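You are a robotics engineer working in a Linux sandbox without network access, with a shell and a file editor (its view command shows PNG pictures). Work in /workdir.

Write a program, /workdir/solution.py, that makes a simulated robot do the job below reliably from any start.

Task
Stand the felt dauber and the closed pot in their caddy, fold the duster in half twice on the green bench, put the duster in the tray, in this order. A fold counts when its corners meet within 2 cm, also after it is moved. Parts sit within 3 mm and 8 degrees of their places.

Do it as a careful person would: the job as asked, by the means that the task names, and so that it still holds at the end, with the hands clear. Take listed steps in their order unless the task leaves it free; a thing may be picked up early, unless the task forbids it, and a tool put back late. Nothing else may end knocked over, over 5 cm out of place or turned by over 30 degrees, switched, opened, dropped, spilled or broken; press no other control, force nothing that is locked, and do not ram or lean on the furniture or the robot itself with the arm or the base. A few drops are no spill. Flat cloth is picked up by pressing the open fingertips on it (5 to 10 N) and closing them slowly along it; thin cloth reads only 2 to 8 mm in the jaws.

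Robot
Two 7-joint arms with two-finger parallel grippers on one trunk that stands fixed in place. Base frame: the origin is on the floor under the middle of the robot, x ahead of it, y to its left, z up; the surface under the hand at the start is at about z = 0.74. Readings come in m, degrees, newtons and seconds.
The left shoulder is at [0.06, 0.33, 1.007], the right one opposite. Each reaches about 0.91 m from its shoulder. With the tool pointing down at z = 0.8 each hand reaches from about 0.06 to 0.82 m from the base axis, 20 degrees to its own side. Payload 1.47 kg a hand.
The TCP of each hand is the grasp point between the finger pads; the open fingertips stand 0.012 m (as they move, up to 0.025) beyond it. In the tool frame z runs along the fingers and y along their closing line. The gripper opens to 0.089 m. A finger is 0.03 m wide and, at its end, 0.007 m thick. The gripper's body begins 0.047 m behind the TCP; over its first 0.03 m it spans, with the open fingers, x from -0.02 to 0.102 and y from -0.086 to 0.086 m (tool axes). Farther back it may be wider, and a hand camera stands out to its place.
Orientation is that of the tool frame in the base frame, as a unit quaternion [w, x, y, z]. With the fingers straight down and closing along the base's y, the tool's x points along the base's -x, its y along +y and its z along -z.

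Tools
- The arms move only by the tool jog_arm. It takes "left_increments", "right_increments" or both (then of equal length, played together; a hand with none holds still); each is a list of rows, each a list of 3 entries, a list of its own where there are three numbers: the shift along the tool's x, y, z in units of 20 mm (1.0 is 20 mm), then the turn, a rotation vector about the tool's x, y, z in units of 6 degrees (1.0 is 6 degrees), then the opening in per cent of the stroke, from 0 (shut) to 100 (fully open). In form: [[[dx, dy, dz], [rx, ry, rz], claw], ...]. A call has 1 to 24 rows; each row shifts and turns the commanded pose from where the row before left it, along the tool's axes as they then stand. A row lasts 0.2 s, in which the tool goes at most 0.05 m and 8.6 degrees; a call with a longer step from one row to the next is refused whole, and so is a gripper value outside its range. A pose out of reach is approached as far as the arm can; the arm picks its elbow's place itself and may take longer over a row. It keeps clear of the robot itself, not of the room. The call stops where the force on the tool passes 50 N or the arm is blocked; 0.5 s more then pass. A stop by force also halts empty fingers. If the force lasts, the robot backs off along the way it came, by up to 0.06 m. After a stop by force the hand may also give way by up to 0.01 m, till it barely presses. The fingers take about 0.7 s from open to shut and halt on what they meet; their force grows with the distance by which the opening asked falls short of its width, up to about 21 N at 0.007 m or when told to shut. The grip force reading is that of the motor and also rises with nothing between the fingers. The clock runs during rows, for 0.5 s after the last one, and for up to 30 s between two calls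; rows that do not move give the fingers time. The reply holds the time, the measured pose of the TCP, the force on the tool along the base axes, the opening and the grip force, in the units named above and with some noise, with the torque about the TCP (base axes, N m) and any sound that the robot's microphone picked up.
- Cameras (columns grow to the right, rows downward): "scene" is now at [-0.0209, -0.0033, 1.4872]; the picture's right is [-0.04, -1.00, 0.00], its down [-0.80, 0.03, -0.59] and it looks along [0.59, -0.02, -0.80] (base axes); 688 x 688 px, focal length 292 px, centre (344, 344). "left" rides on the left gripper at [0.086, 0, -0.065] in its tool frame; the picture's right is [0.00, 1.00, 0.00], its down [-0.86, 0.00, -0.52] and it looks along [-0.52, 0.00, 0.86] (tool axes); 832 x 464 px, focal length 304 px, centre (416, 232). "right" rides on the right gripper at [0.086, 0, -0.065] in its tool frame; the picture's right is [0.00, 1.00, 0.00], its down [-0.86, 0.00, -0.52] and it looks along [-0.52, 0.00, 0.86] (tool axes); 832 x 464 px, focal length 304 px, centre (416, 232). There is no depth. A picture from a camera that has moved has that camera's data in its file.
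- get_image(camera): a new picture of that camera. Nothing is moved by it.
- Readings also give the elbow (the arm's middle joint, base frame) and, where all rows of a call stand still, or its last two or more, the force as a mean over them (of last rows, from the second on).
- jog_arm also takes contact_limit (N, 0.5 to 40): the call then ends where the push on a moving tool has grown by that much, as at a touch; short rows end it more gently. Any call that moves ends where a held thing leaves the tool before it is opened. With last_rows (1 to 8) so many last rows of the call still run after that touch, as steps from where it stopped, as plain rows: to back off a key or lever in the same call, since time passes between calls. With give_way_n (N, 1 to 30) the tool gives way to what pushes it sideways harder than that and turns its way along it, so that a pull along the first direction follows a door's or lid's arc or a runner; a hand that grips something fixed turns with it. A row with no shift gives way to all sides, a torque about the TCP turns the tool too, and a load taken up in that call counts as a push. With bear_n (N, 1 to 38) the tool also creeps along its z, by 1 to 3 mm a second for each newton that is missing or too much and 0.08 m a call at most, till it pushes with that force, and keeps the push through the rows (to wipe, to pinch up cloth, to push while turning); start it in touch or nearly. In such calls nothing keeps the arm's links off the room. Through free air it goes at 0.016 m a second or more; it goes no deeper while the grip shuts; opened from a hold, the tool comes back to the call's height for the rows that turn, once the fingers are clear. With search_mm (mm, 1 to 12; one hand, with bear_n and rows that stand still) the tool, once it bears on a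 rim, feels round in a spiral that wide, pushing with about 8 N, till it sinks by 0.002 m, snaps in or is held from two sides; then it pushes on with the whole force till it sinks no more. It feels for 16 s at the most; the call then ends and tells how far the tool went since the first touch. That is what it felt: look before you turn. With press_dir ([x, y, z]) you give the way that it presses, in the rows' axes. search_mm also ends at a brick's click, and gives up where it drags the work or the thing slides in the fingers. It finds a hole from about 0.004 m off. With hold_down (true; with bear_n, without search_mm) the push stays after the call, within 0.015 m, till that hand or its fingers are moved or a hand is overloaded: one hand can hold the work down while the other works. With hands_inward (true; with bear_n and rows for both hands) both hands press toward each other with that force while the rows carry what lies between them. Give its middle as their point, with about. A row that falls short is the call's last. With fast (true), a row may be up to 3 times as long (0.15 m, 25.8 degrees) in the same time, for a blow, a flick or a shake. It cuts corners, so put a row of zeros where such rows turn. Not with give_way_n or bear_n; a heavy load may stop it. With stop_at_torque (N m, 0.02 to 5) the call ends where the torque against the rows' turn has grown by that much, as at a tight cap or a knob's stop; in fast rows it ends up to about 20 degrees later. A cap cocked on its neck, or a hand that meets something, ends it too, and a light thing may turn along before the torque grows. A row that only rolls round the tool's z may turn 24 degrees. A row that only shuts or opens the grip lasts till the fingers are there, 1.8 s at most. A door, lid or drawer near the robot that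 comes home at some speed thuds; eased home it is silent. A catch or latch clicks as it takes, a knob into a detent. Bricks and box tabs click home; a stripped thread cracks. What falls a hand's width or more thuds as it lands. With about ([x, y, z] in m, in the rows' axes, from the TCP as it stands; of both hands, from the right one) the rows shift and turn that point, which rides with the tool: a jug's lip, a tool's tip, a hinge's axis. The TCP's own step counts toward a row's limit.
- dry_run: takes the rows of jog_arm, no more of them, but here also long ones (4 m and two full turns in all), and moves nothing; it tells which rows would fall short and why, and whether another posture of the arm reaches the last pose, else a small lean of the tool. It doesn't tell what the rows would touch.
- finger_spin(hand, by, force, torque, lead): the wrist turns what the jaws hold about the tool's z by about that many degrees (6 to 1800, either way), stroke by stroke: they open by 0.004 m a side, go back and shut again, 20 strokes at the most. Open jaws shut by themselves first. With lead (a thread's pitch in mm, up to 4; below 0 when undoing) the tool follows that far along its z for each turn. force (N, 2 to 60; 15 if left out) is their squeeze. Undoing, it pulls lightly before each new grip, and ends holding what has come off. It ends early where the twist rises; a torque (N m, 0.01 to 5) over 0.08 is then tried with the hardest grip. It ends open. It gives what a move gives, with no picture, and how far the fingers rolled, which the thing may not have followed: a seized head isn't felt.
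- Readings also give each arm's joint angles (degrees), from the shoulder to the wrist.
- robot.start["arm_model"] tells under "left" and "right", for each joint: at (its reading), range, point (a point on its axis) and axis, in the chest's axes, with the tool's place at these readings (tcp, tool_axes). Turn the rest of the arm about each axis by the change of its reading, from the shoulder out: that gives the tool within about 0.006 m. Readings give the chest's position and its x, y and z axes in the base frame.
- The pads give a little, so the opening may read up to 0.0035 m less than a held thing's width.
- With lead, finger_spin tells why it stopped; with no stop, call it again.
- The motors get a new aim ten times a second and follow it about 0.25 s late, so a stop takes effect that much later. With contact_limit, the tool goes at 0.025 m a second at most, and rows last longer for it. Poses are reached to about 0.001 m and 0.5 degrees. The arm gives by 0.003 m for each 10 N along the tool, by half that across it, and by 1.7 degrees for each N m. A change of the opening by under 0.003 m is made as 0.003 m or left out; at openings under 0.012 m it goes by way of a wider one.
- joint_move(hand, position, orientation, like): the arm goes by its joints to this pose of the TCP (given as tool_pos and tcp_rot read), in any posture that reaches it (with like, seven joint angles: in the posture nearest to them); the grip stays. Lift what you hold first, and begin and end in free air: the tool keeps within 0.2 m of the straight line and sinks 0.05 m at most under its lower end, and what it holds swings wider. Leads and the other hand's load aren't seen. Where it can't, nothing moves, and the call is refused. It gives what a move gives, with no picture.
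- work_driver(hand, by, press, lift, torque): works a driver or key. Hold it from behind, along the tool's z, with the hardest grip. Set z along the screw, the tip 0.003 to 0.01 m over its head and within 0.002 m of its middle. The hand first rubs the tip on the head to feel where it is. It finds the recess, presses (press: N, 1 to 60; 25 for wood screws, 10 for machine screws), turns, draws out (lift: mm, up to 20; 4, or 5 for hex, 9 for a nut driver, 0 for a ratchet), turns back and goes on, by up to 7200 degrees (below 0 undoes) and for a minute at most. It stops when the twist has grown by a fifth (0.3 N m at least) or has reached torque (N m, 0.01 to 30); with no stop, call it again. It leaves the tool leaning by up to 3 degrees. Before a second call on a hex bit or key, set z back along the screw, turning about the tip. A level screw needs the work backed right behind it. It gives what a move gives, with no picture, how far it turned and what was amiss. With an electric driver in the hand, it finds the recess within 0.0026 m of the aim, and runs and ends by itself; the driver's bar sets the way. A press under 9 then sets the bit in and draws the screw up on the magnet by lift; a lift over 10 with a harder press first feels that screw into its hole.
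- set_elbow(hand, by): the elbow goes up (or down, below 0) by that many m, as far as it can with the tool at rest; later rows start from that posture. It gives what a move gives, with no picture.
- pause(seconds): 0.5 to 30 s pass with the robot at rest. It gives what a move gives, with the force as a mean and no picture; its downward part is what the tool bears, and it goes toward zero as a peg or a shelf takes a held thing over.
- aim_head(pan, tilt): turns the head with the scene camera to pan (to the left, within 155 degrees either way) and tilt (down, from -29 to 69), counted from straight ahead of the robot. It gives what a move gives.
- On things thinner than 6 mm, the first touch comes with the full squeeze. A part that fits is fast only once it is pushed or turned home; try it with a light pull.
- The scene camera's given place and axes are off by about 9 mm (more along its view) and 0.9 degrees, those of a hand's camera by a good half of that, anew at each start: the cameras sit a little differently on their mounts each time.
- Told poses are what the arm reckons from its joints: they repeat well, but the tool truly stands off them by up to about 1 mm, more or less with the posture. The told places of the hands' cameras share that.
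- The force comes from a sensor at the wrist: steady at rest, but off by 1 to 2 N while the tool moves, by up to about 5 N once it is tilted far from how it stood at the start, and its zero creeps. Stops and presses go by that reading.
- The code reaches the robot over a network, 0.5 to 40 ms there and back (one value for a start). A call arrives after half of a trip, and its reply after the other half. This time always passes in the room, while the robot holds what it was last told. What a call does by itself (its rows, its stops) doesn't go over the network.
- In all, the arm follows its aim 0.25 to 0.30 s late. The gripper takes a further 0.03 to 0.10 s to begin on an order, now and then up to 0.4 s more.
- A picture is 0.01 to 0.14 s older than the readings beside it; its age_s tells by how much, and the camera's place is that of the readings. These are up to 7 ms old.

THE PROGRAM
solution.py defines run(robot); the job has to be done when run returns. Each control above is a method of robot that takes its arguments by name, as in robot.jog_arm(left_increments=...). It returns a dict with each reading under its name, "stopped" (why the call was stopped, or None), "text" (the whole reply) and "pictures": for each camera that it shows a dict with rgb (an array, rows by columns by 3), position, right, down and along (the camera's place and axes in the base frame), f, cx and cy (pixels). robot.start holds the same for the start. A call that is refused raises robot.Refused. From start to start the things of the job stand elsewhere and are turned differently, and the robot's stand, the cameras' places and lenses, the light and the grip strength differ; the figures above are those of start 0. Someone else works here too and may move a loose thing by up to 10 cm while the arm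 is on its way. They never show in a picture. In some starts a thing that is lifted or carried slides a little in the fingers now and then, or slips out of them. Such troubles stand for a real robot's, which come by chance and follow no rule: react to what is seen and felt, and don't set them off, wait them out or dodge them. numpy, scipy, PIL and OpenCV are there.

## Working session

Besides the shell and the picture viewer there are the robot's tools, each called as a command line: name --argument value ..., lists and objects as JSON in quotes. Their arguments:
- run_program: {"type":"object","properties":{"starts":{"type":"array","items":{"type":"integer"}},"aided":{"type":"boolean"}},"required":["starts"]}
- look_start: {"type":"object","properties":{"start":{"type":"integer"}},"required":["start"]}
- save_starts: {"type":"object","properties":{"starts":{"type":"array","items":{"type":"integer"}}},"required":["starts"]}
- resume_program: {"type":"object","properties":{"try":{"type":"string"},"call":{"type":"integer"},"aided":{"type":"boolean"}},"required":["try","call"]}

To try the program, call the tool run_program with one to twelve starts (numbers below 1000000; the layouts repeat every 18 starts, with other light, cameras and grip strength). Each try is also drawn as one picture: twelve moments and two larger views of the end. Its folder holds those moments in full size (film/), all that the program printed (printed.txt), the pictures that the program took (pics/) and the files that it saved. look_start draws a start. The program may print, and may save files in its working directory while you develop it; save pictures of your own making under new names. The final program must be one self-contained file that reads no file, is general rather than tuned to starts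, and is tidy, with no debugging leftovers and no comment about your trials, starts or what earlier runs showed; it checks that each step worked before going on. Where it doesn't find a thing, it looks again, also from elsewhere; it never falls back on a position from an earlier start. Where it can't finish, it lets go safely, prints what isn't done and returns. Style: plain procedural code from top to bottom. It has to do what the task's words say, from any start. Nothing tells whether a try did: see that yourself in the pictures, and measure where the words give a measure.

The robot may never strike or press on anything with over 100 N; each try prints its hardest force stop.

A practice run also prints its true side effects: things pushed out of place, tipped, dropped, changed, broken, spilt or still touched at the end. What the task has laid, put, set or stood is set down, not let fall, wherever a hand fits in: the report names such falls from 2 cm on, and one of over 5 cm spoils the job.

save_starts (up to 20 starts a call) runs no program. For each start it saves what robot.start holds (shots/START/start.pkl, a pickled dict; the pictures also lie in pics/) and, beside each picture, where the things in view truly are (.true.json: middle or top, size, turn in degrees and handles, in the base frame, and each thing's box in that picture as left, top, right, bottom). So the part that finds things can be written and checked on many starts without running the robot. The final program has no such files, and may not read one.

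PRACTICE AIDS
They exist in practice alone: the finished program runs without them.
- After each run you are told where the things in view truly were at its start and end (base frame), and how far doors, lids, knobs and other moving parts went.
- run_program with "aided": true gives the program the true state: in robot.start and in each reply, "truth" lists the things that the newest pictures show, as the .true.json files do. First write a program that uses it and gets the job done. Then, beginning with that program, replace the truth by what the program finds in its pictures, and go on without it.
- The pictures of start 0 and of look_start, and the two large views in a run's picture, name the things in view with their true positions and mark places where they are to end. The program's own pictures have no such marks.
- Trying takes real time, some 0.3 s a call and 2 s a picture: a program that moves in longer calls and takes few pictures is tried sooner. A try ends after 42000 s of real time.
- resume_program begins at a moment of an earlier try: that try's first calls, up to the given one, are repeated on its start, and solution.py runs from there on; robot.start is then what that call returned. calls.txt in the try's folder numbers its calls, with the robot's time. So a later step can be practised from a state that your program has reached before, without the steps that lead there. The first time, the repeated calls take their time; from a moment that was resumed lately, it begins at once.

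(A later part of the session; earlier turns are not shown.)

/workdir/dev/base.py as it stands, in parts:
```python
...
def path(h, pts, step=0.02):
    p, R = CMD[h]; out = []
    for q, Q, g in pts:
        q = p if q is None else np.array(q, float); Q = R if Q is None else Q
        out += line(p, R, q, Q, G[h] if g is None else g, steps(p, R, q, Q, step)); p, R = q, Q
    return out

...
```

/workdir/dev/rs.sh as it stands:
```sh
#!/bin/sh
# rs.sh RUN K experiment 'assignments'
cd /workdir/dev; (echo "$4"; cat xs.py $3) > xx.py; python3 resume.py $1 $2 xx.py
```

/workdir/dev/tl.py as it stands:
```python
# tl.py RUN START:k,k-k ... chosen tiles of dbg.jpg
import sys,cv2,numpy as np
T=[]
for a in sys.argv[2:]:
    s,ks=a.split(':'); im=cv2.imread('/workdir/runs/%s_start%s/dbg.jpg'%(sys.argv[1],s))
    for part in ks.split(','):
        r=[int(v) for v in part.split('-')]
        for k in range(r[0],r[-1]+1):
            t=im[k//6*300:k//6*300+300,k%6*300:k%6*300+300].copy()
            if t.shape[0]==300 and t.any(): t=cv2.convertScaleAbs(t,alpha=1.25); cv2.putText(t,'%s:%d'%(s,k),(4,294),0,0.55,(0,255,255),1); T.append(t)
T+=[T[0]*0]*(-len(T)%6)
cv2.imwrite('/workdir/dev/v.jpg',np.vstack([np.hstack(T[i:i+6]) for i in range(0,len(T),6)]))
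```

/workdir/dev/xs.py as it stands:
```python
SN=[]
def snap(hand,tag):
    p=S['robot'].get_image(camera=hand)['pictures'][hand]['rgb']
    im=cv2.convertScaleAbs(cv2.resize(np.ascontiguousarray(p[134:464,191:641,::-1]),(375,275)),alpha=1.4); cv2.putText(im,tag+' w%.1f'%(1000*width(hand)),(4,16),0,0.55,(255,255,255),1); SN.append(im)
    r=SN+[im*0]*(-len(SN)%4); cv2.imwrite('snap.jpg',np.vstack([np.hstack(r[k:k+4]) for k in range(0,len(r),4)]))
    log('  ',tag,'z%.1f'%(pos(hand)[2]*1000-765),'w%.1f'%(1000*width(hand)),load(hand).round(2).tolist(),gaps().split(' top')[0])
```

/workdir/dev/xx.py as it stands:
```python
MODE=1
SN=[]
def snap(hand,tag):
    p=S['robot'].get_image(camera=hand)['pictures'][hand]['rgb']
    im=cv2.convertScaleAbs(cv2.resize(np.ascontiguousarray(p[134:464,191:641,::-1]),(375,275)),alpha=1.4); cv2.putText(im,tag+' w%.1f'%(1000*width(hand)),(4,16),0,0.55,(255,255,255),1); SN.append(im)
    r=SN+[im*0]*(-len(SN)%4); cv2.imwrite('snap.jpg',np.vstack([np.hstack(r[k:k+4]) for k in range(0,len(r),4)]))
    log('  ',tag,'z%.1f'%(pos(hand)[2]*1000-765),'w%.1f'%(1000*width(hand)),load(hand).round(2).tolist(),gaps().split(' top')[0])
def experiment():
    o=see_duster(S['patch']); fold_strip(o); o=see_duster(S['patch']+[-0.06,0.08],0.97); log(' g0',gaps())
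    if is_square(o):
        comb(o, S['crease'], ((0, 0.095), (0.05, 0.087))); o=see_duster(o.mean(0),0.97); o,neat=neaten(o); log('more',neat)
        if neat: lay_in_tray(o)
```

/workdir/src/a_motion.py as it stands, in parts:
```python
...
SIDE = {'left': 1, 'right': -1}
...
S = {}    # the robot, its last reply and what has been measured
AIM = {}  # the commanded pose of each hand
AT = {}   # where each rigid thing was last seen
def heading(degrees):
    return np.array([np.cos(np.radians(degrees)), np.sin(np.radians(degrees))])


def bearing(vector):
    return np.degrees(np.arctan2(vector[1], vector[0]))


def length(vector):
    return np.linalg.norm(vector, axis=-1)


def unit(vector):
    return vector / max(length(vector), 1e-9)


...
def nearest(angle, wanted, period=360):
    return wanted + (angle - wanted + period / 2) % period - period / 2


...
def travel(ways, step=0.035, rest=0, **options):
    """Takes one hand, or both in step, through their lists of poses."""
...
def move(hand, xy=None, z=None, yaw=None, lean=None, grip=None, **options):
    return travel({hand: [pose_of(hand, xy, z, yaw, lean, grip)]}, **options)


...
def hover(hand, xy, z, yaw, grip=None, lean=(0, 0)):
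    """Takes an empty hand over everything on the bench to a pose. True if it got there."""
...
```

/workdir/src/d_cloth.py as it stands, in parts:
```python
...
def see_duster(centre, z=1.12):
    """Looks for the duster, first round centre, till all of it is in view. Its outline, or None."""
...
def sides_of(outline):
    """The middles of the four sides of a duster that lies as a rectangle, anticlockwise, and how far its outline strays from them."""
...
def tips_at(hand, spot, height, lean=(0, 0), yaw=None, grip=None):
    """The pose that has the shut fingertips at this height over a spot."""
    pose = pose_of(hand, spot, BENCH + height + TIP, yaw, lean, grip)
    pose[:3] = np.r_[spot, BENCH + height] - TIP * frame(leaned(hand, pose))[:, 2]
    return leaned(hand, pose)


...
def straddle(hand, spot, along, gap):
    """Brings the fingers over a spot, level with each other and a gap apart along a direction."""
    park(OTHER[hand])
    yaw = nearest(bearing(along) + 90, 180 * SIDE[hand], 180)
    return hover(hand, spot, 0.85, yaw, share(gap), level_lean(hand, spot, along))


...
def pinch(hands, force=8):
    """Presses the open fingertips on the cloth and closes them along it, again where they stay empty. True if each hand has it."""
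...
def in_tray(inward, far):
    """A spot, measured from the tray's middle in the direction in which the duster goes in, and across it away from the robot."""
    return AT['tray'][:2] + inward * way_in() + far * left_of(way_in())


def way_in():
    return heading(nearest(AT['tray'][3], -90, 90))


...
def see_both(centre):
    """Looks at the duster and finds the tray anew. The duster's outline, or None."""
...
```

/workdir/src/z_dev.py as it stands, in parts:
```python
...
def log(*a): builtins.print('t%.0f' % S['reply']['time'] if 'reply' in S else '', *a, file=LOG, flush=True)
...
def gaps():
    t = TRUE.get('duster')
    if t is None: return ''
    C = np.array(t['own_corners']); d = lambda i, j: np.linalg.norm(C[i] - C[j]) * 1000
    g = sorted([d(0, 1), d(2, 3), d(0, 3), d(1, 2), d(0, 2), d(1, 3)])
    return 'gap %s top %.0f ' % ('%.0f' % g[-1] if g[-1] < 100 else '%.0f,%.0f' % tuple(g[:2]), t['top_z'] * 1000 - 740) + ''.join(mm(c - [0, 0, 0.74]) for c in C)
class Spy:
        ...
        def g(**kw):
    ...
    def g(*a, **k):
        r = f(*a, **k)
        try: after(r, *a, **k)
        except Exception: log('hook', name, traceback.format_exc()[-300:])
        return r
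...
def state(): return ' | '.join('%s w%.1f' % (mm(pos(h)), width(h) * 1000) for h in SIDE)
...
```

View /workdir/dev/v.jpg

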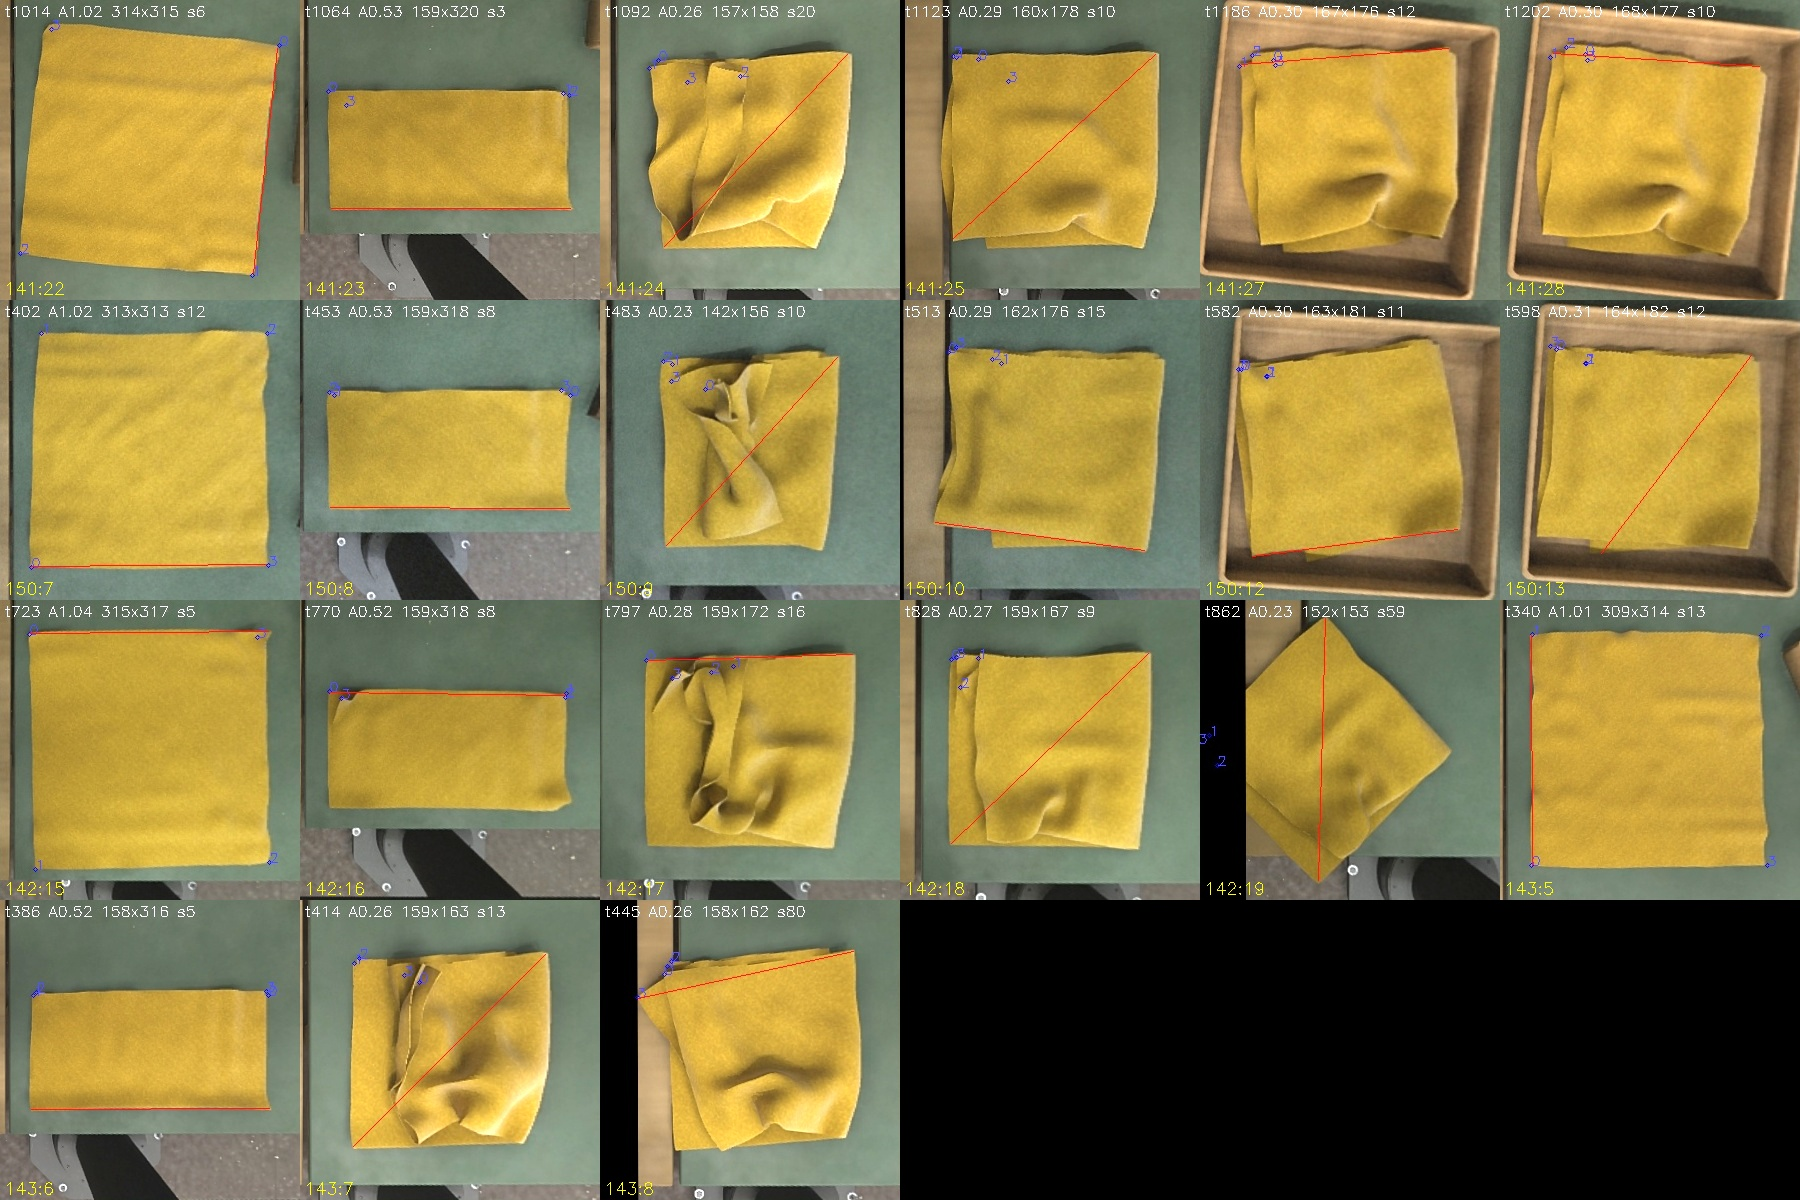

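```bash
cd /workdir/dev; for s in 140 146 147 144 138; do echo -n "$s: "; grep -E " T " ../runs/131_start$s/log.txt | awk '{if ($3+0==0 && substr($3,2)<0.56) printf "%d:%s ", NR-1, $3}'; echo; done
```

```text
140: 0:A0.28 5:A0.52 6:A0.35 7:A0.35 24:A0.52 25:A0.27 26:A0.26 27:A0.27 28:A0.27 29:A0.27 
146: 0:A0.28 4:A0.52 5:A0.35 6:A0.32 7:A0.18 8:A0.43 12:A0.52 13:A0.35 14:A0.37 15:A0.45 16:A0.48 17:A0.25 18:A0.41 
147: 0:A0.30 4:A0.53 5:A0.34 14:A0.52 15:A0.26 16:A0.27 17:A0.26 18:A0.26 19:A0.24 20:A0.18 21:A0.22 22:A0.16 23:A0.20 24:A0.13 25:A0.19 26:A0.27 27:A0.24 28:A0.41 29:A0.43 
144: 0:A0.26 7:A0.53 8:A0.26 9:A0.27 10:A0.24 26:A0.54 
138: 0:A0.27 9:A0.53 10:A0.26 11:A0.26 12:A0.26 13:A0.28 14:A0.27 15:A0.27 16:A0.26 17:A0.19 18:A0.26 19:A0.24 20:A0.41 
```

```bash
cd /workdir/dev; python3 tl.py 131 140:5-6 146:4-5,12-13 147:4-5,15-18 144:8-10 138:14-16
```

```text
(no output)
```

View /workdir/dev/v.jpg

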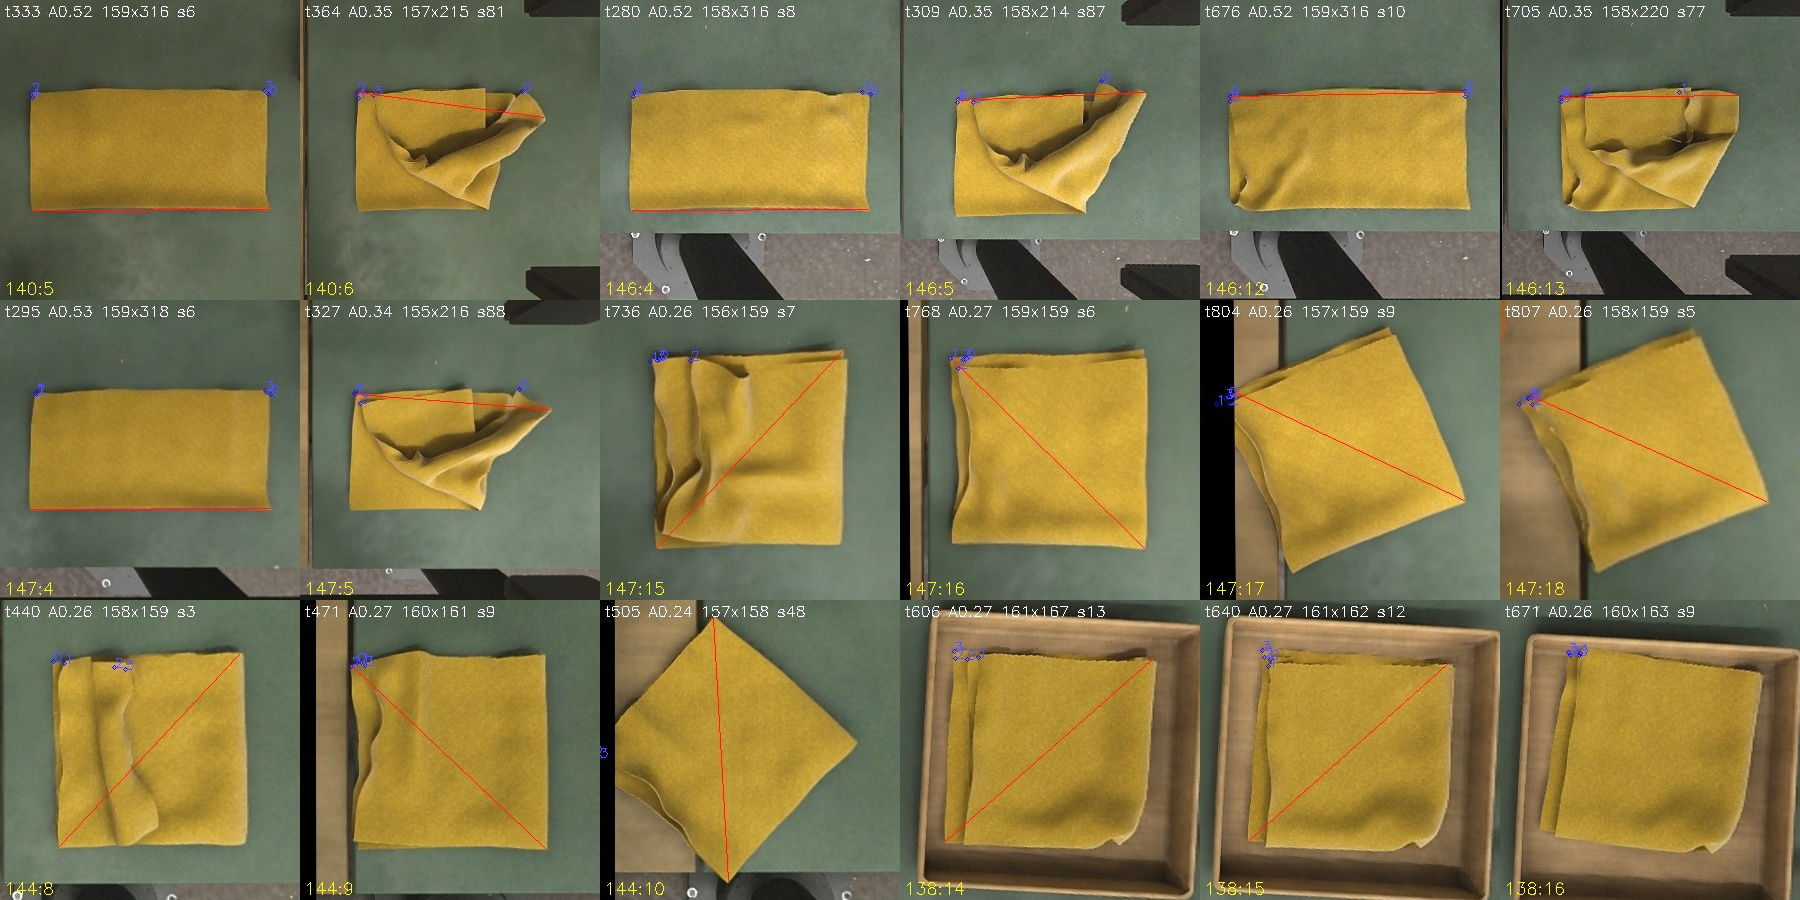

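```bash
cd /workdir/dev; ls -t x*.py | tr '\n' ' '; echo; grep -H -E "^def " x[0-9]*.py | grep -v experiment | sed 's/def //' | cut -c1-70 | tr '\n' ';' | cut -c1-3000; echo; ls /workdir/*.md /workdir/dev/*.md /workdir/dev/*.txt 2>/dev/null; for b in 1 2 3 4 5 6; do echo "bak$b: $(grep -A1 'def fold_strip' ../src_bak$b/d_cloth.py | tail -1) $(grep -o 'depth = .*' ../src_bak$b/d_cloth.py | tr '\n' ' ' | cut -c1-120)"; done
```

```text
xx.py x49.py x48.py x47.py x46.py x45.py x44.py x43.py x42.py x41.py x40.py x39.py x38.py x37.py x36.py xs.py x35.py x34.py x33.py x32.py xw.py x31.py xb.py x30.py x29.py x28.py x27.py x26b.py x26.py x25.py x24.py x23.py x22.py x21.py x20.py x19.py x18.py x17.py x16.py x15.py x14.py x13.py x12.py x11.py x10.py x8.py x9.py xc.py x7.py x6.py x5.py x4.py x3.py x2.py x1.py 
x10.py:snap(hand,tag):;x10.py:pinch_edge(hand, edge, inward, depth, least, most):;x11.py:snap(hand,tag):;x12.py:shot(tag):;x12.py:edge_near(o, way):;x12.py:spread2(outline,a,b,shake):;x13.py:snap(hand,tag):;x13.py:spread3(outline,a,b,deep,opening,back,pics=True):;x14.py:snap(hand,tag):;x14.py:spread3(outline,a,b,deep,opening,back,tilt,pull,pics=True):;x15.py:snap(hand,tag):;x15.py:spread3(outline,a,b,deep,opening,back):;x15.py:tabdrag(o):;x16.py:snap(hand,tag):;x16.py:carry_pair(steps, span=None, step=0.025, lean=(0,0), **o):;x17.py:snap(hand,tag):;x17.py:offs(tag):;x17.py:draw_in(outline, L=25):;x18.py:snap(hand,tag):;x18.py:offs(tag):;x18.py:draw_in(outline, L=10):;x19.py:snap(hand,tag):;x19.py:offs(tag):;x19.py:draw_in(outline, L=10):;x20.py:snap(hand,tag):;x20.py:offs(tag):;x20.py:draw_in(outline, gap=0.055, d=-0.001):;x21.py:snap(hand,tag):;x21.py:offs(tag):;x21.py:jog(N, side):;x22.py:snap(hand,tag):;x22.py:offs(tag, way):;x22.py:put_in(outline, depth=0.05):;x23.py:snap(hand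,tag):;x23.py:offs(tag, way):;x23.py:put_in(outline, depth=0.05):;x26.py:spread(outline, a, b, top_only):;x26b.py:snap(hand,tag):;x26b.py:spread(outline, a, b, top_only):;x27.py:lift_in(outline, depth=0.045, quarter=0):;x28.py:offs(tag):;x28.py:draw_sym(outline, d, top=0.06):;x29.py:offs(tag):;x29.py:draw_sym(outline, d, top=0.06):;x3.py:cs(tag): log('  ',tag,gaps().split('open')[-1]);x3.py:wipe(hand,a,b,h,**o):;x3.py:lift_pair(first,spot,z):;x30.py:offs(tag): log('  ',tag,gaps());x30.py:lift_in(outline, side, depth=0.05):;x34.py:pinch_edge(hand, edge, inward, depth, most, want=0.15):;x35.py:fold_strip2(outline,aside):;x36.py:fold_strip2(outline,span,inset,force):;x37.py:push_edge(hand, edge, inward, depth, to, force=10, tilt=1.5):;x37.py:fold_strip2(outline,depth,aside,pre=None,force=10):;x38.py:push_edge(hand, edge, inward, depth, to, force=10, tilt=1.5):;x38.py:fold_strip2(outline,depth,aside,pre=None,force=10):;x38.py:brush(hand, pinned, way, reach, force=8):;x39.py:ears(o):;x39.py:brush(hand, pinned, way, reach, force=8):;x4.py:snap(hand,tag):;x4.py:wipe(hand,a,b,h,**o):;x4.py:carry_test(outline,side,depth=0.05,thick=0.003):;x4.py:play(paths,**o):;x41.py:shove(spot, shift, gap=0.04, force=5):;x42.py:shove(spot, shift, along, gap=0.06, force=5):;x43.py:rel(tag):;x44.py:rel(tag):;x44.py:iron(o, crease, force):;x45.py:rel(tag):;x45.py:way_in(): return heading(nearest(AT['tray'][3], -90, 90));x45.py:doorstep():;x45.py:slide(outline, goal, way):;x45.py:draw5(outline):;x46.py:rel(tag):;x46.py:where(o): log(' g0',mm((sides_of(o)[0].mean(0)-AT['tray'][:2])@;x48.py:pinch_edge(hand,edge,inward,depth):;x5.py:snap(hand,tag):;x5.py:wipe(hand,a,b,h,**o):;x5.py:carry_test(outline,side,depth=0.05,thick=0.003):;x5.py:gf(h): return 'gf%.1f'%S['reply'][h+'_grip_force'];x5.py:mark(tag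): snap('left',tag+' '+gf('left'));x6.py:snap(hand,tag):;x6.py:wipe(hand,a,b,h,**o):;x6.py:carry_test(outline,side,depth=0.05,thick=0.003):;x6.py:top_pinch(hand,spot,along,opening,force,rows=7):;x7.py:snap

bak1:     """Takes both layers at the strip's right end and carries them over in an arc to its left end.""" depth = unit(goal - start), 0.042 
bak2:     """Takes both layers at the strip's right end and carries them over in an arc to its left end.""" depth = unit(goal - start), 0.042 
bak3:     """Takes both layers at the strip's right end and carries them over in an arc to its left end.""" depth = unit(goal - start), 0.042 
bak4:     """Takes both layers at the strip's right end and carries them over in an arc to its left end.""" depth = unit(goal - start), 0.042 
bak5:     """Takes both layers at the strip's right end and carries them over in an arc to its left end.""" depth = (outline - middle) @ left_of(inward), (outline - middle) @ inward depth = unit(goal - start), 0.042 
bak6:     """Takes both layers at the strip's right end and carries them over in an arc to its left end.""" depth = (outline - middle) @ left_of(inward), (outline - middle) @ inward depth = unit(goal - start), 0.042 
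```

```bash
cd /workdir/dev; cat x36.py; echo ------; cat x35.py | head -20; echo ------; cat x37.py | tail -25; for d in ../runs/1[01]*; do [ -f $d/solution.py ] && echo -n "$(basename $d) "; done; ls ../runs/105*
```

```text
def fold_strip2(outline,span,inset,force):
    middles = sides_of(outline)[0]; hand='left'
    start, goal = sorted(middles[np.argmax(length(middles[:2] - middles[2:]))::2], key=lambda middle: middle[1])
    way, depth = unit(goal - start), inset+span
    S['crease'] = -way
    straddle(hand,start+(inset+span/2)*way,way,span); touch([hand]); pinned=AIM[hand][:2]+span/2*way
    play({hand:[AIM[hand]]*4},bear_n=force)
    play({hand:[pose_of(hand,pinned-way*g/2,grip=share(g)) for g in np.r_[span,np.linspace(span,0,9),0,0]]},bear_n=force)
    radius = (length(goal - start) - 0.008) / 2 - depth
    way = unit(way - 0.018 * left_of(way))
    arc = [(radius * (1 - np.cos(a)), radius * np.sin(a), np.interp(a, [1.05, 2.6], [0, 30]), 0) for a in np.radians(np.r_[15:151:15, 162, 172])]
    off = [(2 * radius, 0.014, 30, 25)] * 3 + [(2 * radius + 0.025, 0.053, 30, 25), (2 * radius + 0.025, 0.078, 0, 25)]
    arc, off = ([tips_at('left', start + (depth + s) * way, height + 0.002, -lean * way, grip=grip) for s, height, lean, grip in steps] for steps in (arc, off))
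    snap('left','grip')
    for part in (arc[:2],arc[2:6],arc[6:9],arc[9:]):
        travel({'left': part}, 0.02); snap('left',gaps().split(')',2)[2])
    travel({'left': off[:3]}, 0.02); snap('left','open')
    travel({'left': off[2:]}, 0.02)
    snap('left','off'); release(['left'])
def experiment():
    fold_strip2(see_duster(S['patch']),*V)
    see_duster(S['patch'] + [-0.06, 0.08], 0.97); snap('left','')
------
def fold_strip2(outline,aside):
    middles = sides_of(outline)[0]
    start, goal = sorted(middles[np.argmax(length(middles[:2] - middles[2:]))::2], key=lambda middle: middle[1])
    way, depth = unit(goal - start), 0.042
    S['crease'] = -way
    start, goal = start-aside*left_of(way), goal-aside*left_of(way)
    thickness = pinch_edge('left', start, way, depth, 0.0078)
    if not thickness:
        return
    doubled = 0.0055 < thickness < 0.0078
    radius = (length(goal - start) - (0.004 if doubled else 0.013)) / 2 - depth
    way = unit(way - 0.018 * left_of(way))
    arc = [(radius * (1 - np.cos(a)), radius * np.sin(a), np.interp(a, [1.05, 2.6], [0, 30]), 0) for a in np.radians(np.r_[15:151:15, 162, 172])]
    off = [(2 * radius, 0.014, 30, 25)] * 3 + [(2 * radius + 0.025, 0.053, 30, 25), (2 * radius + 0.025, 0.078, 0, 25)]
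    arc, off = ([tips_at('left', start + (depth + s) * way, height + 0.002, -lean * way, grip=grip) for s, height, lean, grip in steps] for steps in (arc, off))
    snap('left','grip')
    for part in (arc[:1],arc[1:2],arc[2:4],arc[4:6],arc[6:9],arc[9:]):
        travel({'left': part}, 0.02); snap('left',gaps().split(')',2)[2])
    if not travel({'left': off}, 0.02):
        travel({'left': off[2:]}, 0.02)
------
    play({hand: [pose_of(hand, pinned - inward * gap / 2, lean=roll + tilt * span / max(gap, 0.03) * inward, grip=share(gap)) for gap in np.r_[np.linspace(span, to, 9)[1:], to, to]]}, bear_n=force)
    snap(hand,'pushed')
def fold_strip2(outline,depth,aside,pre=None,force=10):
    middles = sides_of(outline)[0]
    start, goal = sorted(middles[np.argmax(length(middles[:2] - middles[2:]))::2], key=lambda middle: middle[1])
    way = unit(goal - start)
    S['crease'] = -way
    if pre:
        push_edge('left',start-pre[0]*left_of(way),way,pre[1],pre[2]); rise('left',0.85); snap('left','pre')
    start, goal = start-aside*left_of(way), goal-aside*left_of(way)
    push_edge('left', start, way, depth, 0, force)
    radius = (length(goal - start) - 0.01) / 2 - depth
    way = unit(way - 0.018 * left_of(way))
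    arc = [(radius * (1 - np.cos(a)), radius * np.sin(a), np.interp(a, [1.05, 2.6], [0, 30]), 0) for a in np.radians(np.r_[15:151:15, 162, 172])]
    off = [(2 * radius, 0.014, 30, 25)] * 3 + [(2 * radius + 0.025, 0.053, 30, 25), (2 * radius + 0.025, 0.078, 0, 25)]
    arc, off = ([tips_at('left', start + (depth + s) * way, height + 0.002, -lean * way, grip=grip) for s, height, lean, grip in steps] for steps in (arc, off))
    for part in (arc[:3],arc[3:]):
        travel({'left': part}, 0.02)
    snap('left','down')
    if not travel({'left': off}, 0.02):
        travel({'left': off[2:]}, 0.02)
    release(['left'])
def experiment():
    fold_strip2(see_duster(S['patch']),*V)
    see_duster(S['patch'] + [-0.06, 0.08], 0.97); snap('left','')
100_start92 101_start108 101_start109 101_start110 101_start111 101_start112 101_start113 101_start114 101_start115 101_start116 101_start117 101_start118 101_start124 102_start113 103_start113 104_start113 105_start113 106_start113 107_start113 108_start111 109_start113 110_start113 111_start111 112_start113 113_start113 114_start113 115_start111 116_start109 117_start109 118_start126 118_start127 118_start128 118_start129 118_start130 118_start131 118_start132 118_start133 118_start134 118_start135 118_start136 118_start137 119_start126 calls.txt
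data.pkl
dbg.jpg
film
film.png
log.txt
pics
printed.txt
snap.jpg
solution.py
```

```bash
cd /workdir/runs; for r in 087 101; do for d in ${r}_*; do echo -n "$(basename $d | cut -c10-): "; grep -A3 -E "pinch_edge True d42" $d/log.txt | grep -E "d42| T " | sed -E 's/^t[0-9]+ +//; s/pinch_edge True d42//; s/ top.*//; s/^T //' | tr '\n' ' ' | cut -c1-170; echo; done; done
```

```text
85:  w8.1>3.2 gap 10,23 A0.27 160x162 s82  

86:  w7.6>7.6 gap 6,8 A0.26 155x159 s5 st0,2 gap 11 

87:  w5.3>5.3 gap 6,7 A0.27 159x161 s4 st18,2 gap 21 

88:  w5.6>5.6 gap 7,12 A0.26 158x159 s4 st8,1 gap 14 

89:  w12.8>12.5 gap 8,16 A0.36 159x204 s122   w6.4>6.4 gap 7,21 A0.28 160x168 s5 st22,6 gap 27 

90:  w6.7>6.7 gap 6,27 A0.26 158x161 s6 st10,2 gap 20 

91:  w8.5>3.7 gap 9,37 A0.27 160x160 s7 st12,2 gap 16 

92:  w5.0>5.0 gap 5,11 A0.27 160x161 s5 st0,1 gap 16 

93:  w8.1>4.5 gap 7,24 A0.26 158x159 s7 st20,8 gap 25 

94:  w7.2>7.2 gap 9,47 A0.26 159x160 s5 st0,2 gap 52 

96:  w7.6>7.6 gap 10,15 A0.28 161x164 s6 st5,2 gap 11 

98:  w8.4>3.2 gap 7,13 A0.27 159x162 s8 st48,46 gap 70 

108:  w7.7>7.7 gap 10,11 A0.25 151x160 s30 st0,2 gap 63 

109:  w8.7>3.6 gap 16,39 A0.28 163x164 s5 st9,10 gap 46 

110:  w5.2>5.2 gap 4,11 A0.27 160x161 s5 st8,5 gap 9 

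111:  w6.8>6.8 gap 7,12 A0.27 160x163 s6 st0,2 gap 12 

112:  w7.5>7.5 gap 7,34 A0.27 162x163 s6 st7,1 gap 17  w6.8>6.8 gap 17,23 A0.26 156x165 s10 st48,48 gap 16,18 

113:  w6.5>6.5 gap 13,19 A0.24 145x159 s8 st48,12 gap 97 

114:  w11.2>11.2 gap 11,20 A0.33 157x215 s77   w2.5>2.5 gap 7,31 A0.27 159x164 s8 st22,12 gap 31 

115:  w7.2>7.2 gap 5,29 A0.26 157x160 s5 st0,4 gap 7 

116:  w4.7>4.7 gap 8,25 A0.26 156x161 s5 st8,3 gap 9 

117:  w2.6>2.6 gap 8,32 A0.26 158x160 s5 st30,9 gap 46  w7.0>7.0 gap 7,17 A0.27 161x165 s18 st0,5 gap 6,21 

118: 
124:  w7.1>7.1 gap 6,12 A0.26 157x160 s4 st8,1 gap 12  w7.1>7.1 gap 20,33 A0.26 159x159 s3 st1,1 gap 29 
```

```bash
cd /workdir/dev; cat > x50.py <<'EOF'
def hover_close(a, b, opening, tilt):
    line = unit(a - b); turn = nearest(bearing(line), 0)
    return (hover('left', a + [0, 0.12], 0.87, turn + 180, opening, -tilt * line) and hover('right', b - [0, 0.15], 0.87, turn, opening, tilt * line)
            and travel({h: [tips_at(h, p, 0.06, -SIDE[h] * tilt * line)] for h, p in zip(SIDE, (a, b))}))
def pair(steps, span, tilt, step, **o):
    return travel({h: [tips_at(h, m + side * span / 2 * heading(turn), z, -side * tilt * heading(turn), turn + 90 + 90 * side, grip) for m, z, turn, grip in steps] for h, side in SIDE.items()}, step, **o)
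def fold2(outline, tilt=8, opening=55, up=0.02, inset=0.02):
    middles = sides_of(outline)[0]
    b, a = sorted(middles[np.argmin(length(middles[:2] - middles[2:]))::2], key=lambda m: m[0])
    line = unit(a - b); a, b = a - inset * line, b + inset * line
    log('more hover', hover_close(a, b, opening, tilt), state())
    if up:
        pinch(['right']); snap('left', 'R'); move('right', z=AIM['right'][2] + up); snap('left', 'Rup'); log(' g1', gaps(), state())
        pinch(['left'])
    else: pinch(SIDE)
    snap('left', 'L'); log(' g2', gaps(), state())
    mid, turn, span = (a + b) / 2, bearing(line), length(a - b)
    pair([(mid, 0.04, turn, 0)], span, tilt, 0.015); snap('left', 'up')
    way = heading(turn - 90); end = mid + 0.1 * way
    pair([(mid, 0.165, turn, 0), (end - 0.24 * way, 0.16, turn, 0)], span, tilt, 0.025, rest=3); snap('left', 'hang'); log(' g3', gaps(), state())
    slope = ((-0.23, 0.14), (-0.17, 0.115), (-0.12, 0.085), (-0.06, 0.04), (-0.02, 0.014), (0, 0.011))
    pair([(end + s * way, z, turn, 0) for s, z in slope], span, tilt, 0.02); snap('left', 'down')
    for _ in range(2):
        if pair([(end + s * way, z, turn, 25) for s, z in ((0, 0.011), (0, 0.015), (0.04, 0.02), (0.04, 0.1))], span, tilt, 0.02): break
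    S['crease'] = way
    return end - 0.08 * way
def experiment():
    o=see_duster(S['patch']); c=fold2(o,**V); o=see_duster(c,0.97); log(' g0',gaps())
EOF
sh rs.sh 118_start127 5 x50.py "V={}"; cat > lg.sh <<'EOF'
R=$(ls -d /workdir/runs/* | tail -1); grep -E "STAG|^t[0-9]* [A-Z_]{4,}| g[0-9]|more|Error|STOP|SHORT|REFUSED|NOSWING| pinch" $R/log.txt | cut -c6-170
python3 - $R <<'PY'
import sys,cv2,os,numpy as np
R=sys.argv[1]; ims=[cv2.imread(R+'/'+n) for n in ('snap.jpg','dbg.jpg') if os.path.exists(R+'/'+n)]
W=1500; cv2.imwrite('/workdir/dev/v.jpg',np.vstack([cv2.resize(i,(W,i.shape[0]*W//i.shape[1])) for i in ims]))
PY
EOF
```

```text
['192 351.8 s get_image\n']
```

resume_program --try "118_start127" --call 192 --aided true

```text
start 127: the program ran to its end; ended at 407 s after 35 calls; force stops 0; side effects: none; picture: runs/132_start127/film.png
truly, at the start (base frame, m): caddy middle [0.397, -0.249, 0.748], turned -96.0 degrees; turned pot middle [0.304, -0.087, 0.759], turned -106.0 degrees; turned lid middle [0.295, -0.236, 0.756], turned -151.0 degrees; felt dauber middle [0.398, -0.358, 0.767], turned 32.0 degrees; duster middle [0.403, 0.031, 0.756], its own corners [[0.436, 0.053, 0.741], [0.491, -0.007, 0.764], [0.294, -0.011, 0.741], [0.383, 0.107, 0.741]], 26% lying open; green bench top [0.59, -0.37, 0.74], turned -180.0 degrees; tray top [0.581, -0.246, 0.745], turned -82.0 degrees; maple pillar middle [0.362, -0.423, 0.822], turned -90.0 degrees; maple pillar middle [0.362, -0.471, 0.822], turned -90.0 degrees; maple pillar middle [0.362, -0.519, 0.822], turned -90.0 degrees; vane wheel middle [0.528, -0.48, 0.763], turned -90.0 degrees; red candle middle [0.308, -0.423, 0.78], turned -90.0 degrees; maple pillar middle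 [0.362, -0.567, 0.822], turned -90.0 degrees; red candle middle [0.308, -0.471, 0.78], turned -90.0 degrees; tray middle [0.581, -0.246, 0.755], turned -82.0 degrees; pillar rack middle [0.335, -0.495, 0.752], turned -90.0 degrees
truly, at the end (base frame, m): caddy middle [0.398, -0.249, 0.748], turned -96.0 degrees; turned pot middle [0.401, -0.221, 0.763], turned -111.0 degrees; turned lid middle [0.402, -0.22, 0.79], turned -148.0 degrees; felt dauber middle [0.394, -0.291, 0.771], turned 32.0 degrees; duster middle [0.401, 0.028, 0.743], its own corners [[0.47, 0.108, 0.741], [0.47, 0.108, 0.742], [0.468, 0.102, 0.743], [0.48, 0.092, 0.741]], 27% lying open; green bench top [0.59, -0.37, 0.74], turned -180.0 degrees; tray top [0.581, -0.246, 0.745], turned -82.0 degrees; maple pillar middle [0.362, -0.567, 0.822], turned -90.0 degrees; maple pillar middle [0.362, -0.519, 0.822], turned -90.0 degrees; maple pillar middle [0.362, -0.471, 0.822], turned -90.0 degrees; maple pillar middle [0.362, -0.423, 0.822], turned -90.0 degrees; red candle middle [0.308, -0.567, 0.78], turned -90.0 degrees; red candle middle [0.308, -0.519, 0.78], turned -90.0 degrees; turned tree middle [0.308, -0.646, 0.783], turned -90.0 degrees; red candle middle [0.308, -0.471, 0.78], turned -90.0 degrees; pillar rack middle [0.335, -0.495, 0.752], turned -90.0 degrees
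truly, parts that move: postal carton back wall turns from 90 (shut) to 0 (open) degrees: 178 at the start, 178 to 178 on the way, 178 at the end; postal carton back top flap turns from 90 (shut) to 0 (open) degrees: 0 at the start, 0 to 0 on the way, 0 at the end; postal carton back bottom flap turns from 90 (shut) to 0 (open) degrees: 0 at the start, 0 to 0 on the way, 0 at the end; postal carton right wall turns from 90 (shut) to 0 (open) degrees: 2 at the start, 2 to 2 on the way, 2 at the end; postal carton right bottom flap turns from 90 (shut) to 0 (open) degrees: -0 at the start, -0 to -0 on the way, -0 at the end
```

```bash
cd /workdir/dev; sh lg.sh
```

```text
more hover True (464 66 825) w48.6 | (338 66 826) w48.6
 pinch True [2.7]
 g1 gap 4,5 top 35 (457 -90 1)(459 214 1)(455 211 2)(460 -88 1) (464 66 825) w48.6 | (338 65 784) w2.7
 pinch True [3.4]
 g2 gap 8,8 top 35 (480 -70 1)(473 199 1)(475 191 1)(486 -64 1) (465 64 768) w3.4 | (337 66 784) w2.7
 g3 gap 17 top 175 (478 214 14)(475 223 17)(477 223 25)(486 213 26) (463 207 922) w3.4 | (337 204 920) w2.7
 g0 gap 19 top 20 (470 108 1)(470 108 2)(468 102 3)(480 92 1)
```

View /workdir/dev/v.jpg

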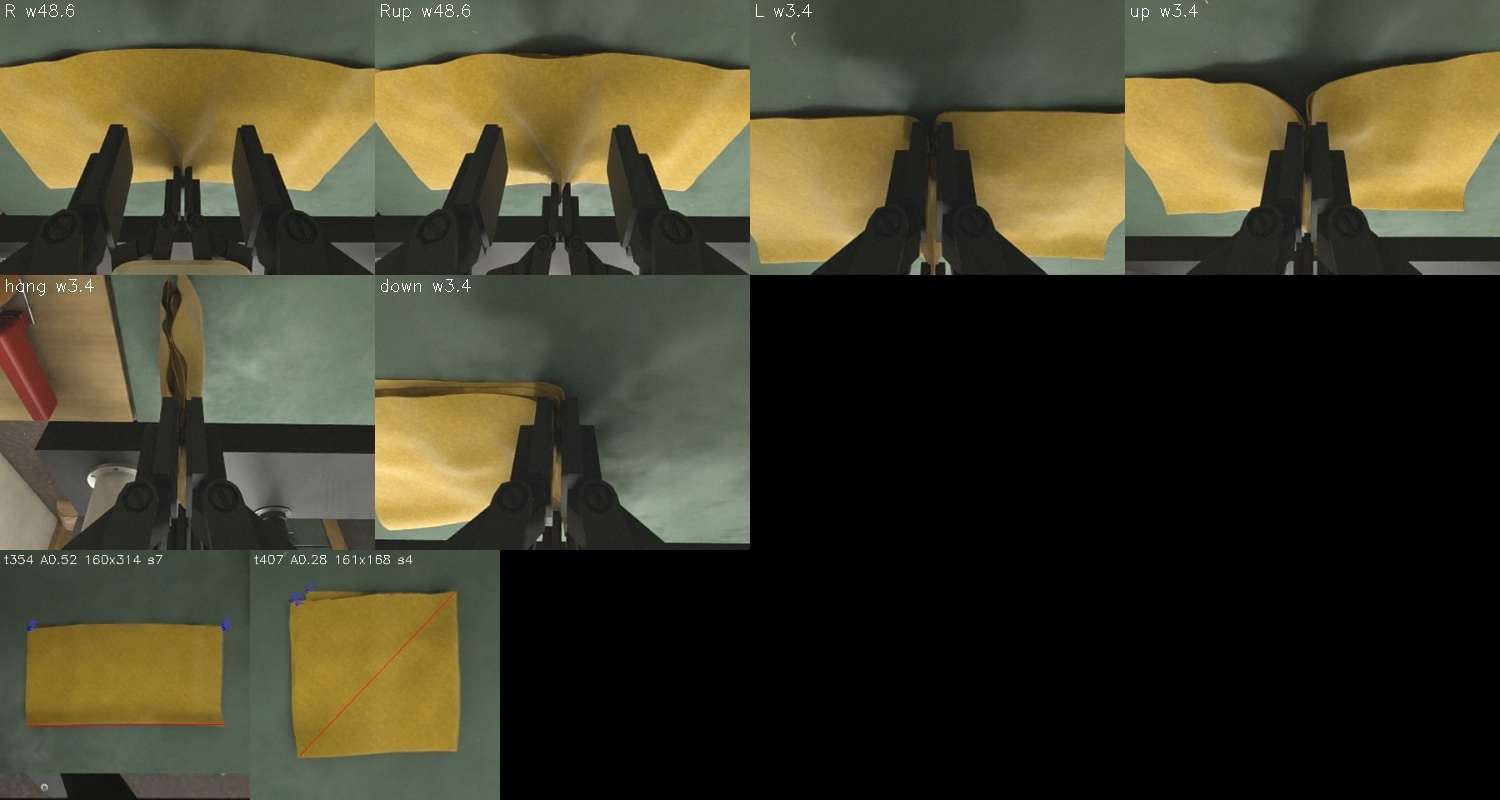

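```bash
cd /workdir/dev; sh rs.sh 118_start127 5 x50.py "V=dict(up=0)"
```

```text
['192 351.8 s get_image\n']
```

resume_program --try "118_start127" --call 192 --aided true

```text
start 127: the program ran to its end; ended at 407 s after 29 calls; force stops 0; side effects: none; picture: runs/133_start127/film.png
truly, at the start (base frame, m): caddy middle [0.397, -0.249, 0.748], turned -96.0 degrees; turned pot middle [0.304, -0.087, 0.759], turned -106.0 degrees; turned lid middle [0.295, -0.236, 0.756], turned -151.0 degrees; felt dauber middle [0.398, -0.358, 0.767], turned 32.0 degrees; duster middle [0.403, 0.031, 0.756], its own corners [[0.436, 0.053, 0.741], [0.491, -0.007, 0.764], [0.294, -0.011, 0.741], [0.383, 0.107, 0.741]], 26% lying open; green bench top [0.59, -0.37, 0.74], turned -180.0 degrees; tray top [0.581, -0.246, 0.745], turned -82.0 degrees; maple pillar middle [0.362, -0.423, 0.822], turned -90.0 degrees; maple pillar middle [0.362, -0.471, 0.822], turned -90.0 degrees; maple pillar middle [0.362, -0.519, 0.822], turned -90.0 degrees; vane wheel middle [0.528, -0.48, 0.763], turned -90.0 degrees; red candle middle [0.308, -0.423, 0.78], turned -90.0 degrees; maple pillar middle [0.362, -0.567, 0.822], turned -90.0 degrees; red candle middle [0.308, -0.471, 0.78], turned -90.0 degrees; tray middle [0.581, -0.246, 0.755], turned -82.0 degrees; pillar rack middle [0.335, -0.495, 0.752], turned -90.0 degrees
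truly, at the end (base frame, m): caddy middle [0.398, -0.249, 0.748], turned -96.0 degrees; turned pot middle [0.401, -0.221, 0.763], turned -111.0 degrees; turned lid middle [0.402, -0.22, 0.79], turned -148.0 degrees; felt dauber middle [0.394, -0.291, 0.771], turned 32.0 degrees; duster middle [0.403, 0.027, 0.743], its own corners [[0.476, 0.103, 0.742], [0.472, 0.106, 0.743], [0.476, 0.094, 0.744], [0.478, 0.095, 0.741]], 27% lying open; green bench top [0.59, -0.37, 0.74], turned -180.0 degrees; tray top [0.581, -0.246, 0.745], turned -82.0 degrees; maple pillar middle [0.362, -0.567, 0.822], turned -90.0 degrees; maple pillar middle [0.362, -0.519, 0.822], turned -90.0 degrees; maple pillar middle [0.362, -0.471, 0.822], turned -90.0 degrees; maple pillar middle [0.362, -0.423, 0.822], turned -90.0 degrees; red candle middle [0.308, -0.567, 0.78], turned -90.0 degrees; red candle middle [0.308, -0.519, 0.78], turned -90.0 degrees; turned tree middle [0.308, -0.646, 0.783], turned -90.0 degrees; red candle middle [0.308, -0.471, 0.78], turned -90.0 degrees; pillar rack middle [0.335, -0.495, 0.752], turned -90.0 degrees
truly, parts that move: postal carton back wall turns from 90 (shut) to 0 (open) degrees: 178 at the start, 178 to 178 on the way, 178 at the end; postal carton back top flap turns from 90 (shut) to 0 (open) degrees: 0 at the start, 0 to 0 on the way, 0 at the end; postal carton back bottom flap turns from 90 (shut) to 0 (open) degrees: 0 at the start, 0 to 0 on the way, 0 at the end; postal carton right wall turns from 90 (shut) to 0 (open) degrees: 2 at the start, 2 to 2 on the way, 2 at the end; postal carton right bottom flap turns from 90 (shut) to 0 (open) degrees: -0 at the start, -0 to -0 on the way, -0 at the end
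```

```bash
cd /workdir/dev; sh lg.sh
```

```text
more hover True (464 66 825) w48.6 | (337 66 825) w48.6
 g2 gap 4,4 top 20 (473 -78 1)(478 201 1)(478 197 2)(477 -76 1) (466 65 768) w8.0 | (337 68 769) w3.0
 g3 gap 20 top 171 (477 199 12)(474 215 13)(472 215 18)(481 197 17) (463 207 922) w4.2 | (338 204 921) w3.0
 g0 gap 13 top 19 (476 103 2)(472 106 3)(476 94 4)(478 95 1)
```

View /workdir/dev/v.jpg

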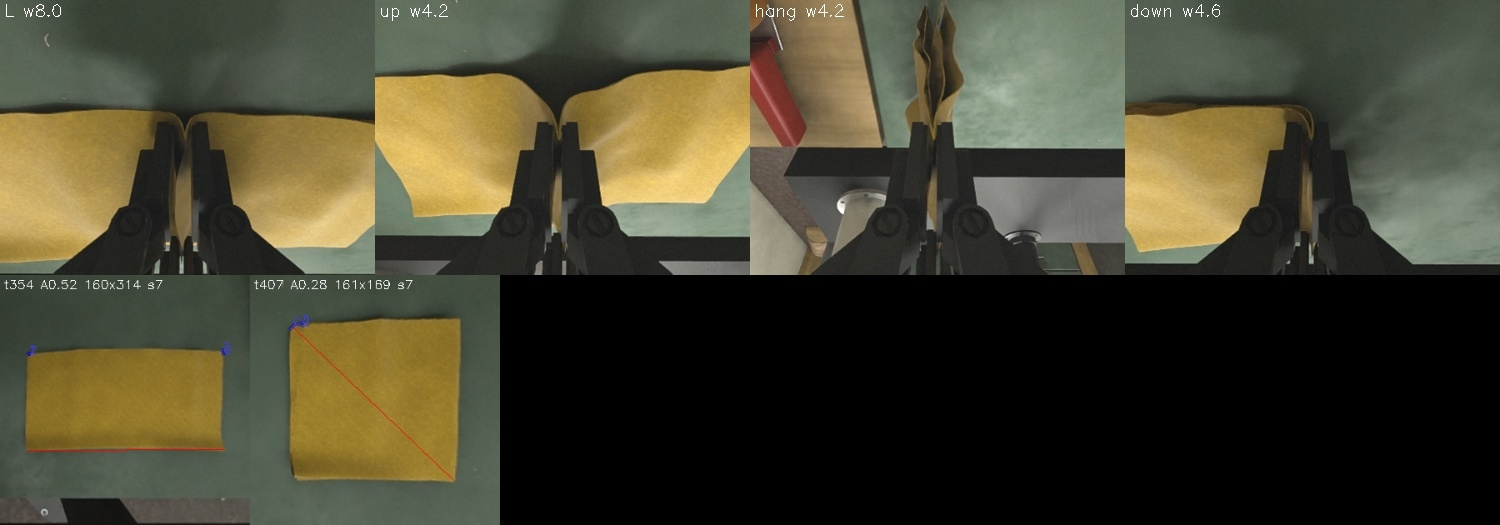

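```bash
cd /workdir/dev; python3 - <<'EOF'
s=open('x50.py').read()
s=s[:s.index('def fold2')]+'''
def fold2(outline, tilt=8, opening=55, inset=0.02, stand=True):
    middles = sides_of(outline)[0]
    b, a = sorted(middles[np.argmin(length(middles[:2] - middles[2:]))::2], key=lambda m: m[0])
    line = unit(a - b); a, b = a - inset * line, b + inset * line
    hover_close(a, b, opening, tilt); pinch(SIDE); log(' g2', gaps(), state())
    mid, turn, span = (a + b) / 2, bearing(line), length(a - b)
    way = heading(turn - 90); end = mid + 0.1 * way
    pair([(mid, 0.04, turn, 0), (mid, 0.165, turn, 0), (end - 0.24 * way, 0.16, turn, 0)], span, tilt, 0.025, rest=3); log(' g3', gaps(), state())
    slope = ((-0.23, 0.14), (-0.17, 0.115), (-0.12, 0.085), (-0.06, 0.04), (-0.02, 0.012), (0, 0.007))
    pair([(end + s * way, z, turn, 0) for s, z in slope], span, tilt, 0.02); log(' g4', gaps())
    for _ in range(2):
        if pair([(end + s * way, z, turn, 16) for s, z in (((0, 0.007), (0, 0.007), (0, 0.007), (0, 0.1)) if stand else ((0, 0.011), (0, 0.015), (0.04, 0.02), (0.04, 0.1)))], span, tilt, 0.02): break
    S['crease'] = way
    return end, way
def lift_in(end, way, back=0.0, opening=0.03, force=4):
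    straddle('right', end - back * way, way, opening); snap('right', 'over')
    pinch(['right'], force); snap('right', 'grip')
    yaw = AIM['right'][3] + nearest(bearing(way_in()) - bearing(way), 0)
    travel({'right': [tips_at('right', end - 0.03 * way, 0.05), tips_at('right', end - 0.09 * way, 0.13), tips_at('right', end - 0.1 * way, 0.21)]}, 0.02); snap('right', 'up'); log(' g5', gaps())
    travel({'right': [tips_at('right', in_tray(-0.075, 0), 0.2, yaw=yaw), tips_at('right', in_tray(-0.075, 0), 0.16, yaw=yaw)]}, 0.025, rest=4); snap('right', 'above'); log(' g6', gaps())
    R = 0.14
    arc = [tips_at('right', in_tray(-0.078 + R * np.sin(a), 0), 0.012 + R * np.cos(a), yaw=yaw) for a in np.radians(np.r_[10:91:10])]
    travel({'right': arc[:4]}, 0.015); snap('right', 'half'); travel({'right': arc[4:]}, 0.015); snap('right', 'down'); log(' g7', gaps())
    for s, z in ((0.062, 0.012), (0.064, 0.02), (0.085, 0.032), (0.085, 0.1)):
        travel({'right': [tips_at('right', in_tray(s, 0), z, grip=20)]}, 0.015, rest=2)
def experiment():
    o=see_duster(S['patch']); end,way=fold2(o); o=see_duster(end-0.08*way,0.97); log(' g0',gaps())
    lift_in(end,way,**V); see_both(AT['tray'][:2]); log(' g9',gaps())
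'''
open('x51.py','w').write(s)
EOF
sh rs.sh 118_start127 5 x51.py "V={}"
```

```text
['192 351.8 s get_image\n']
```

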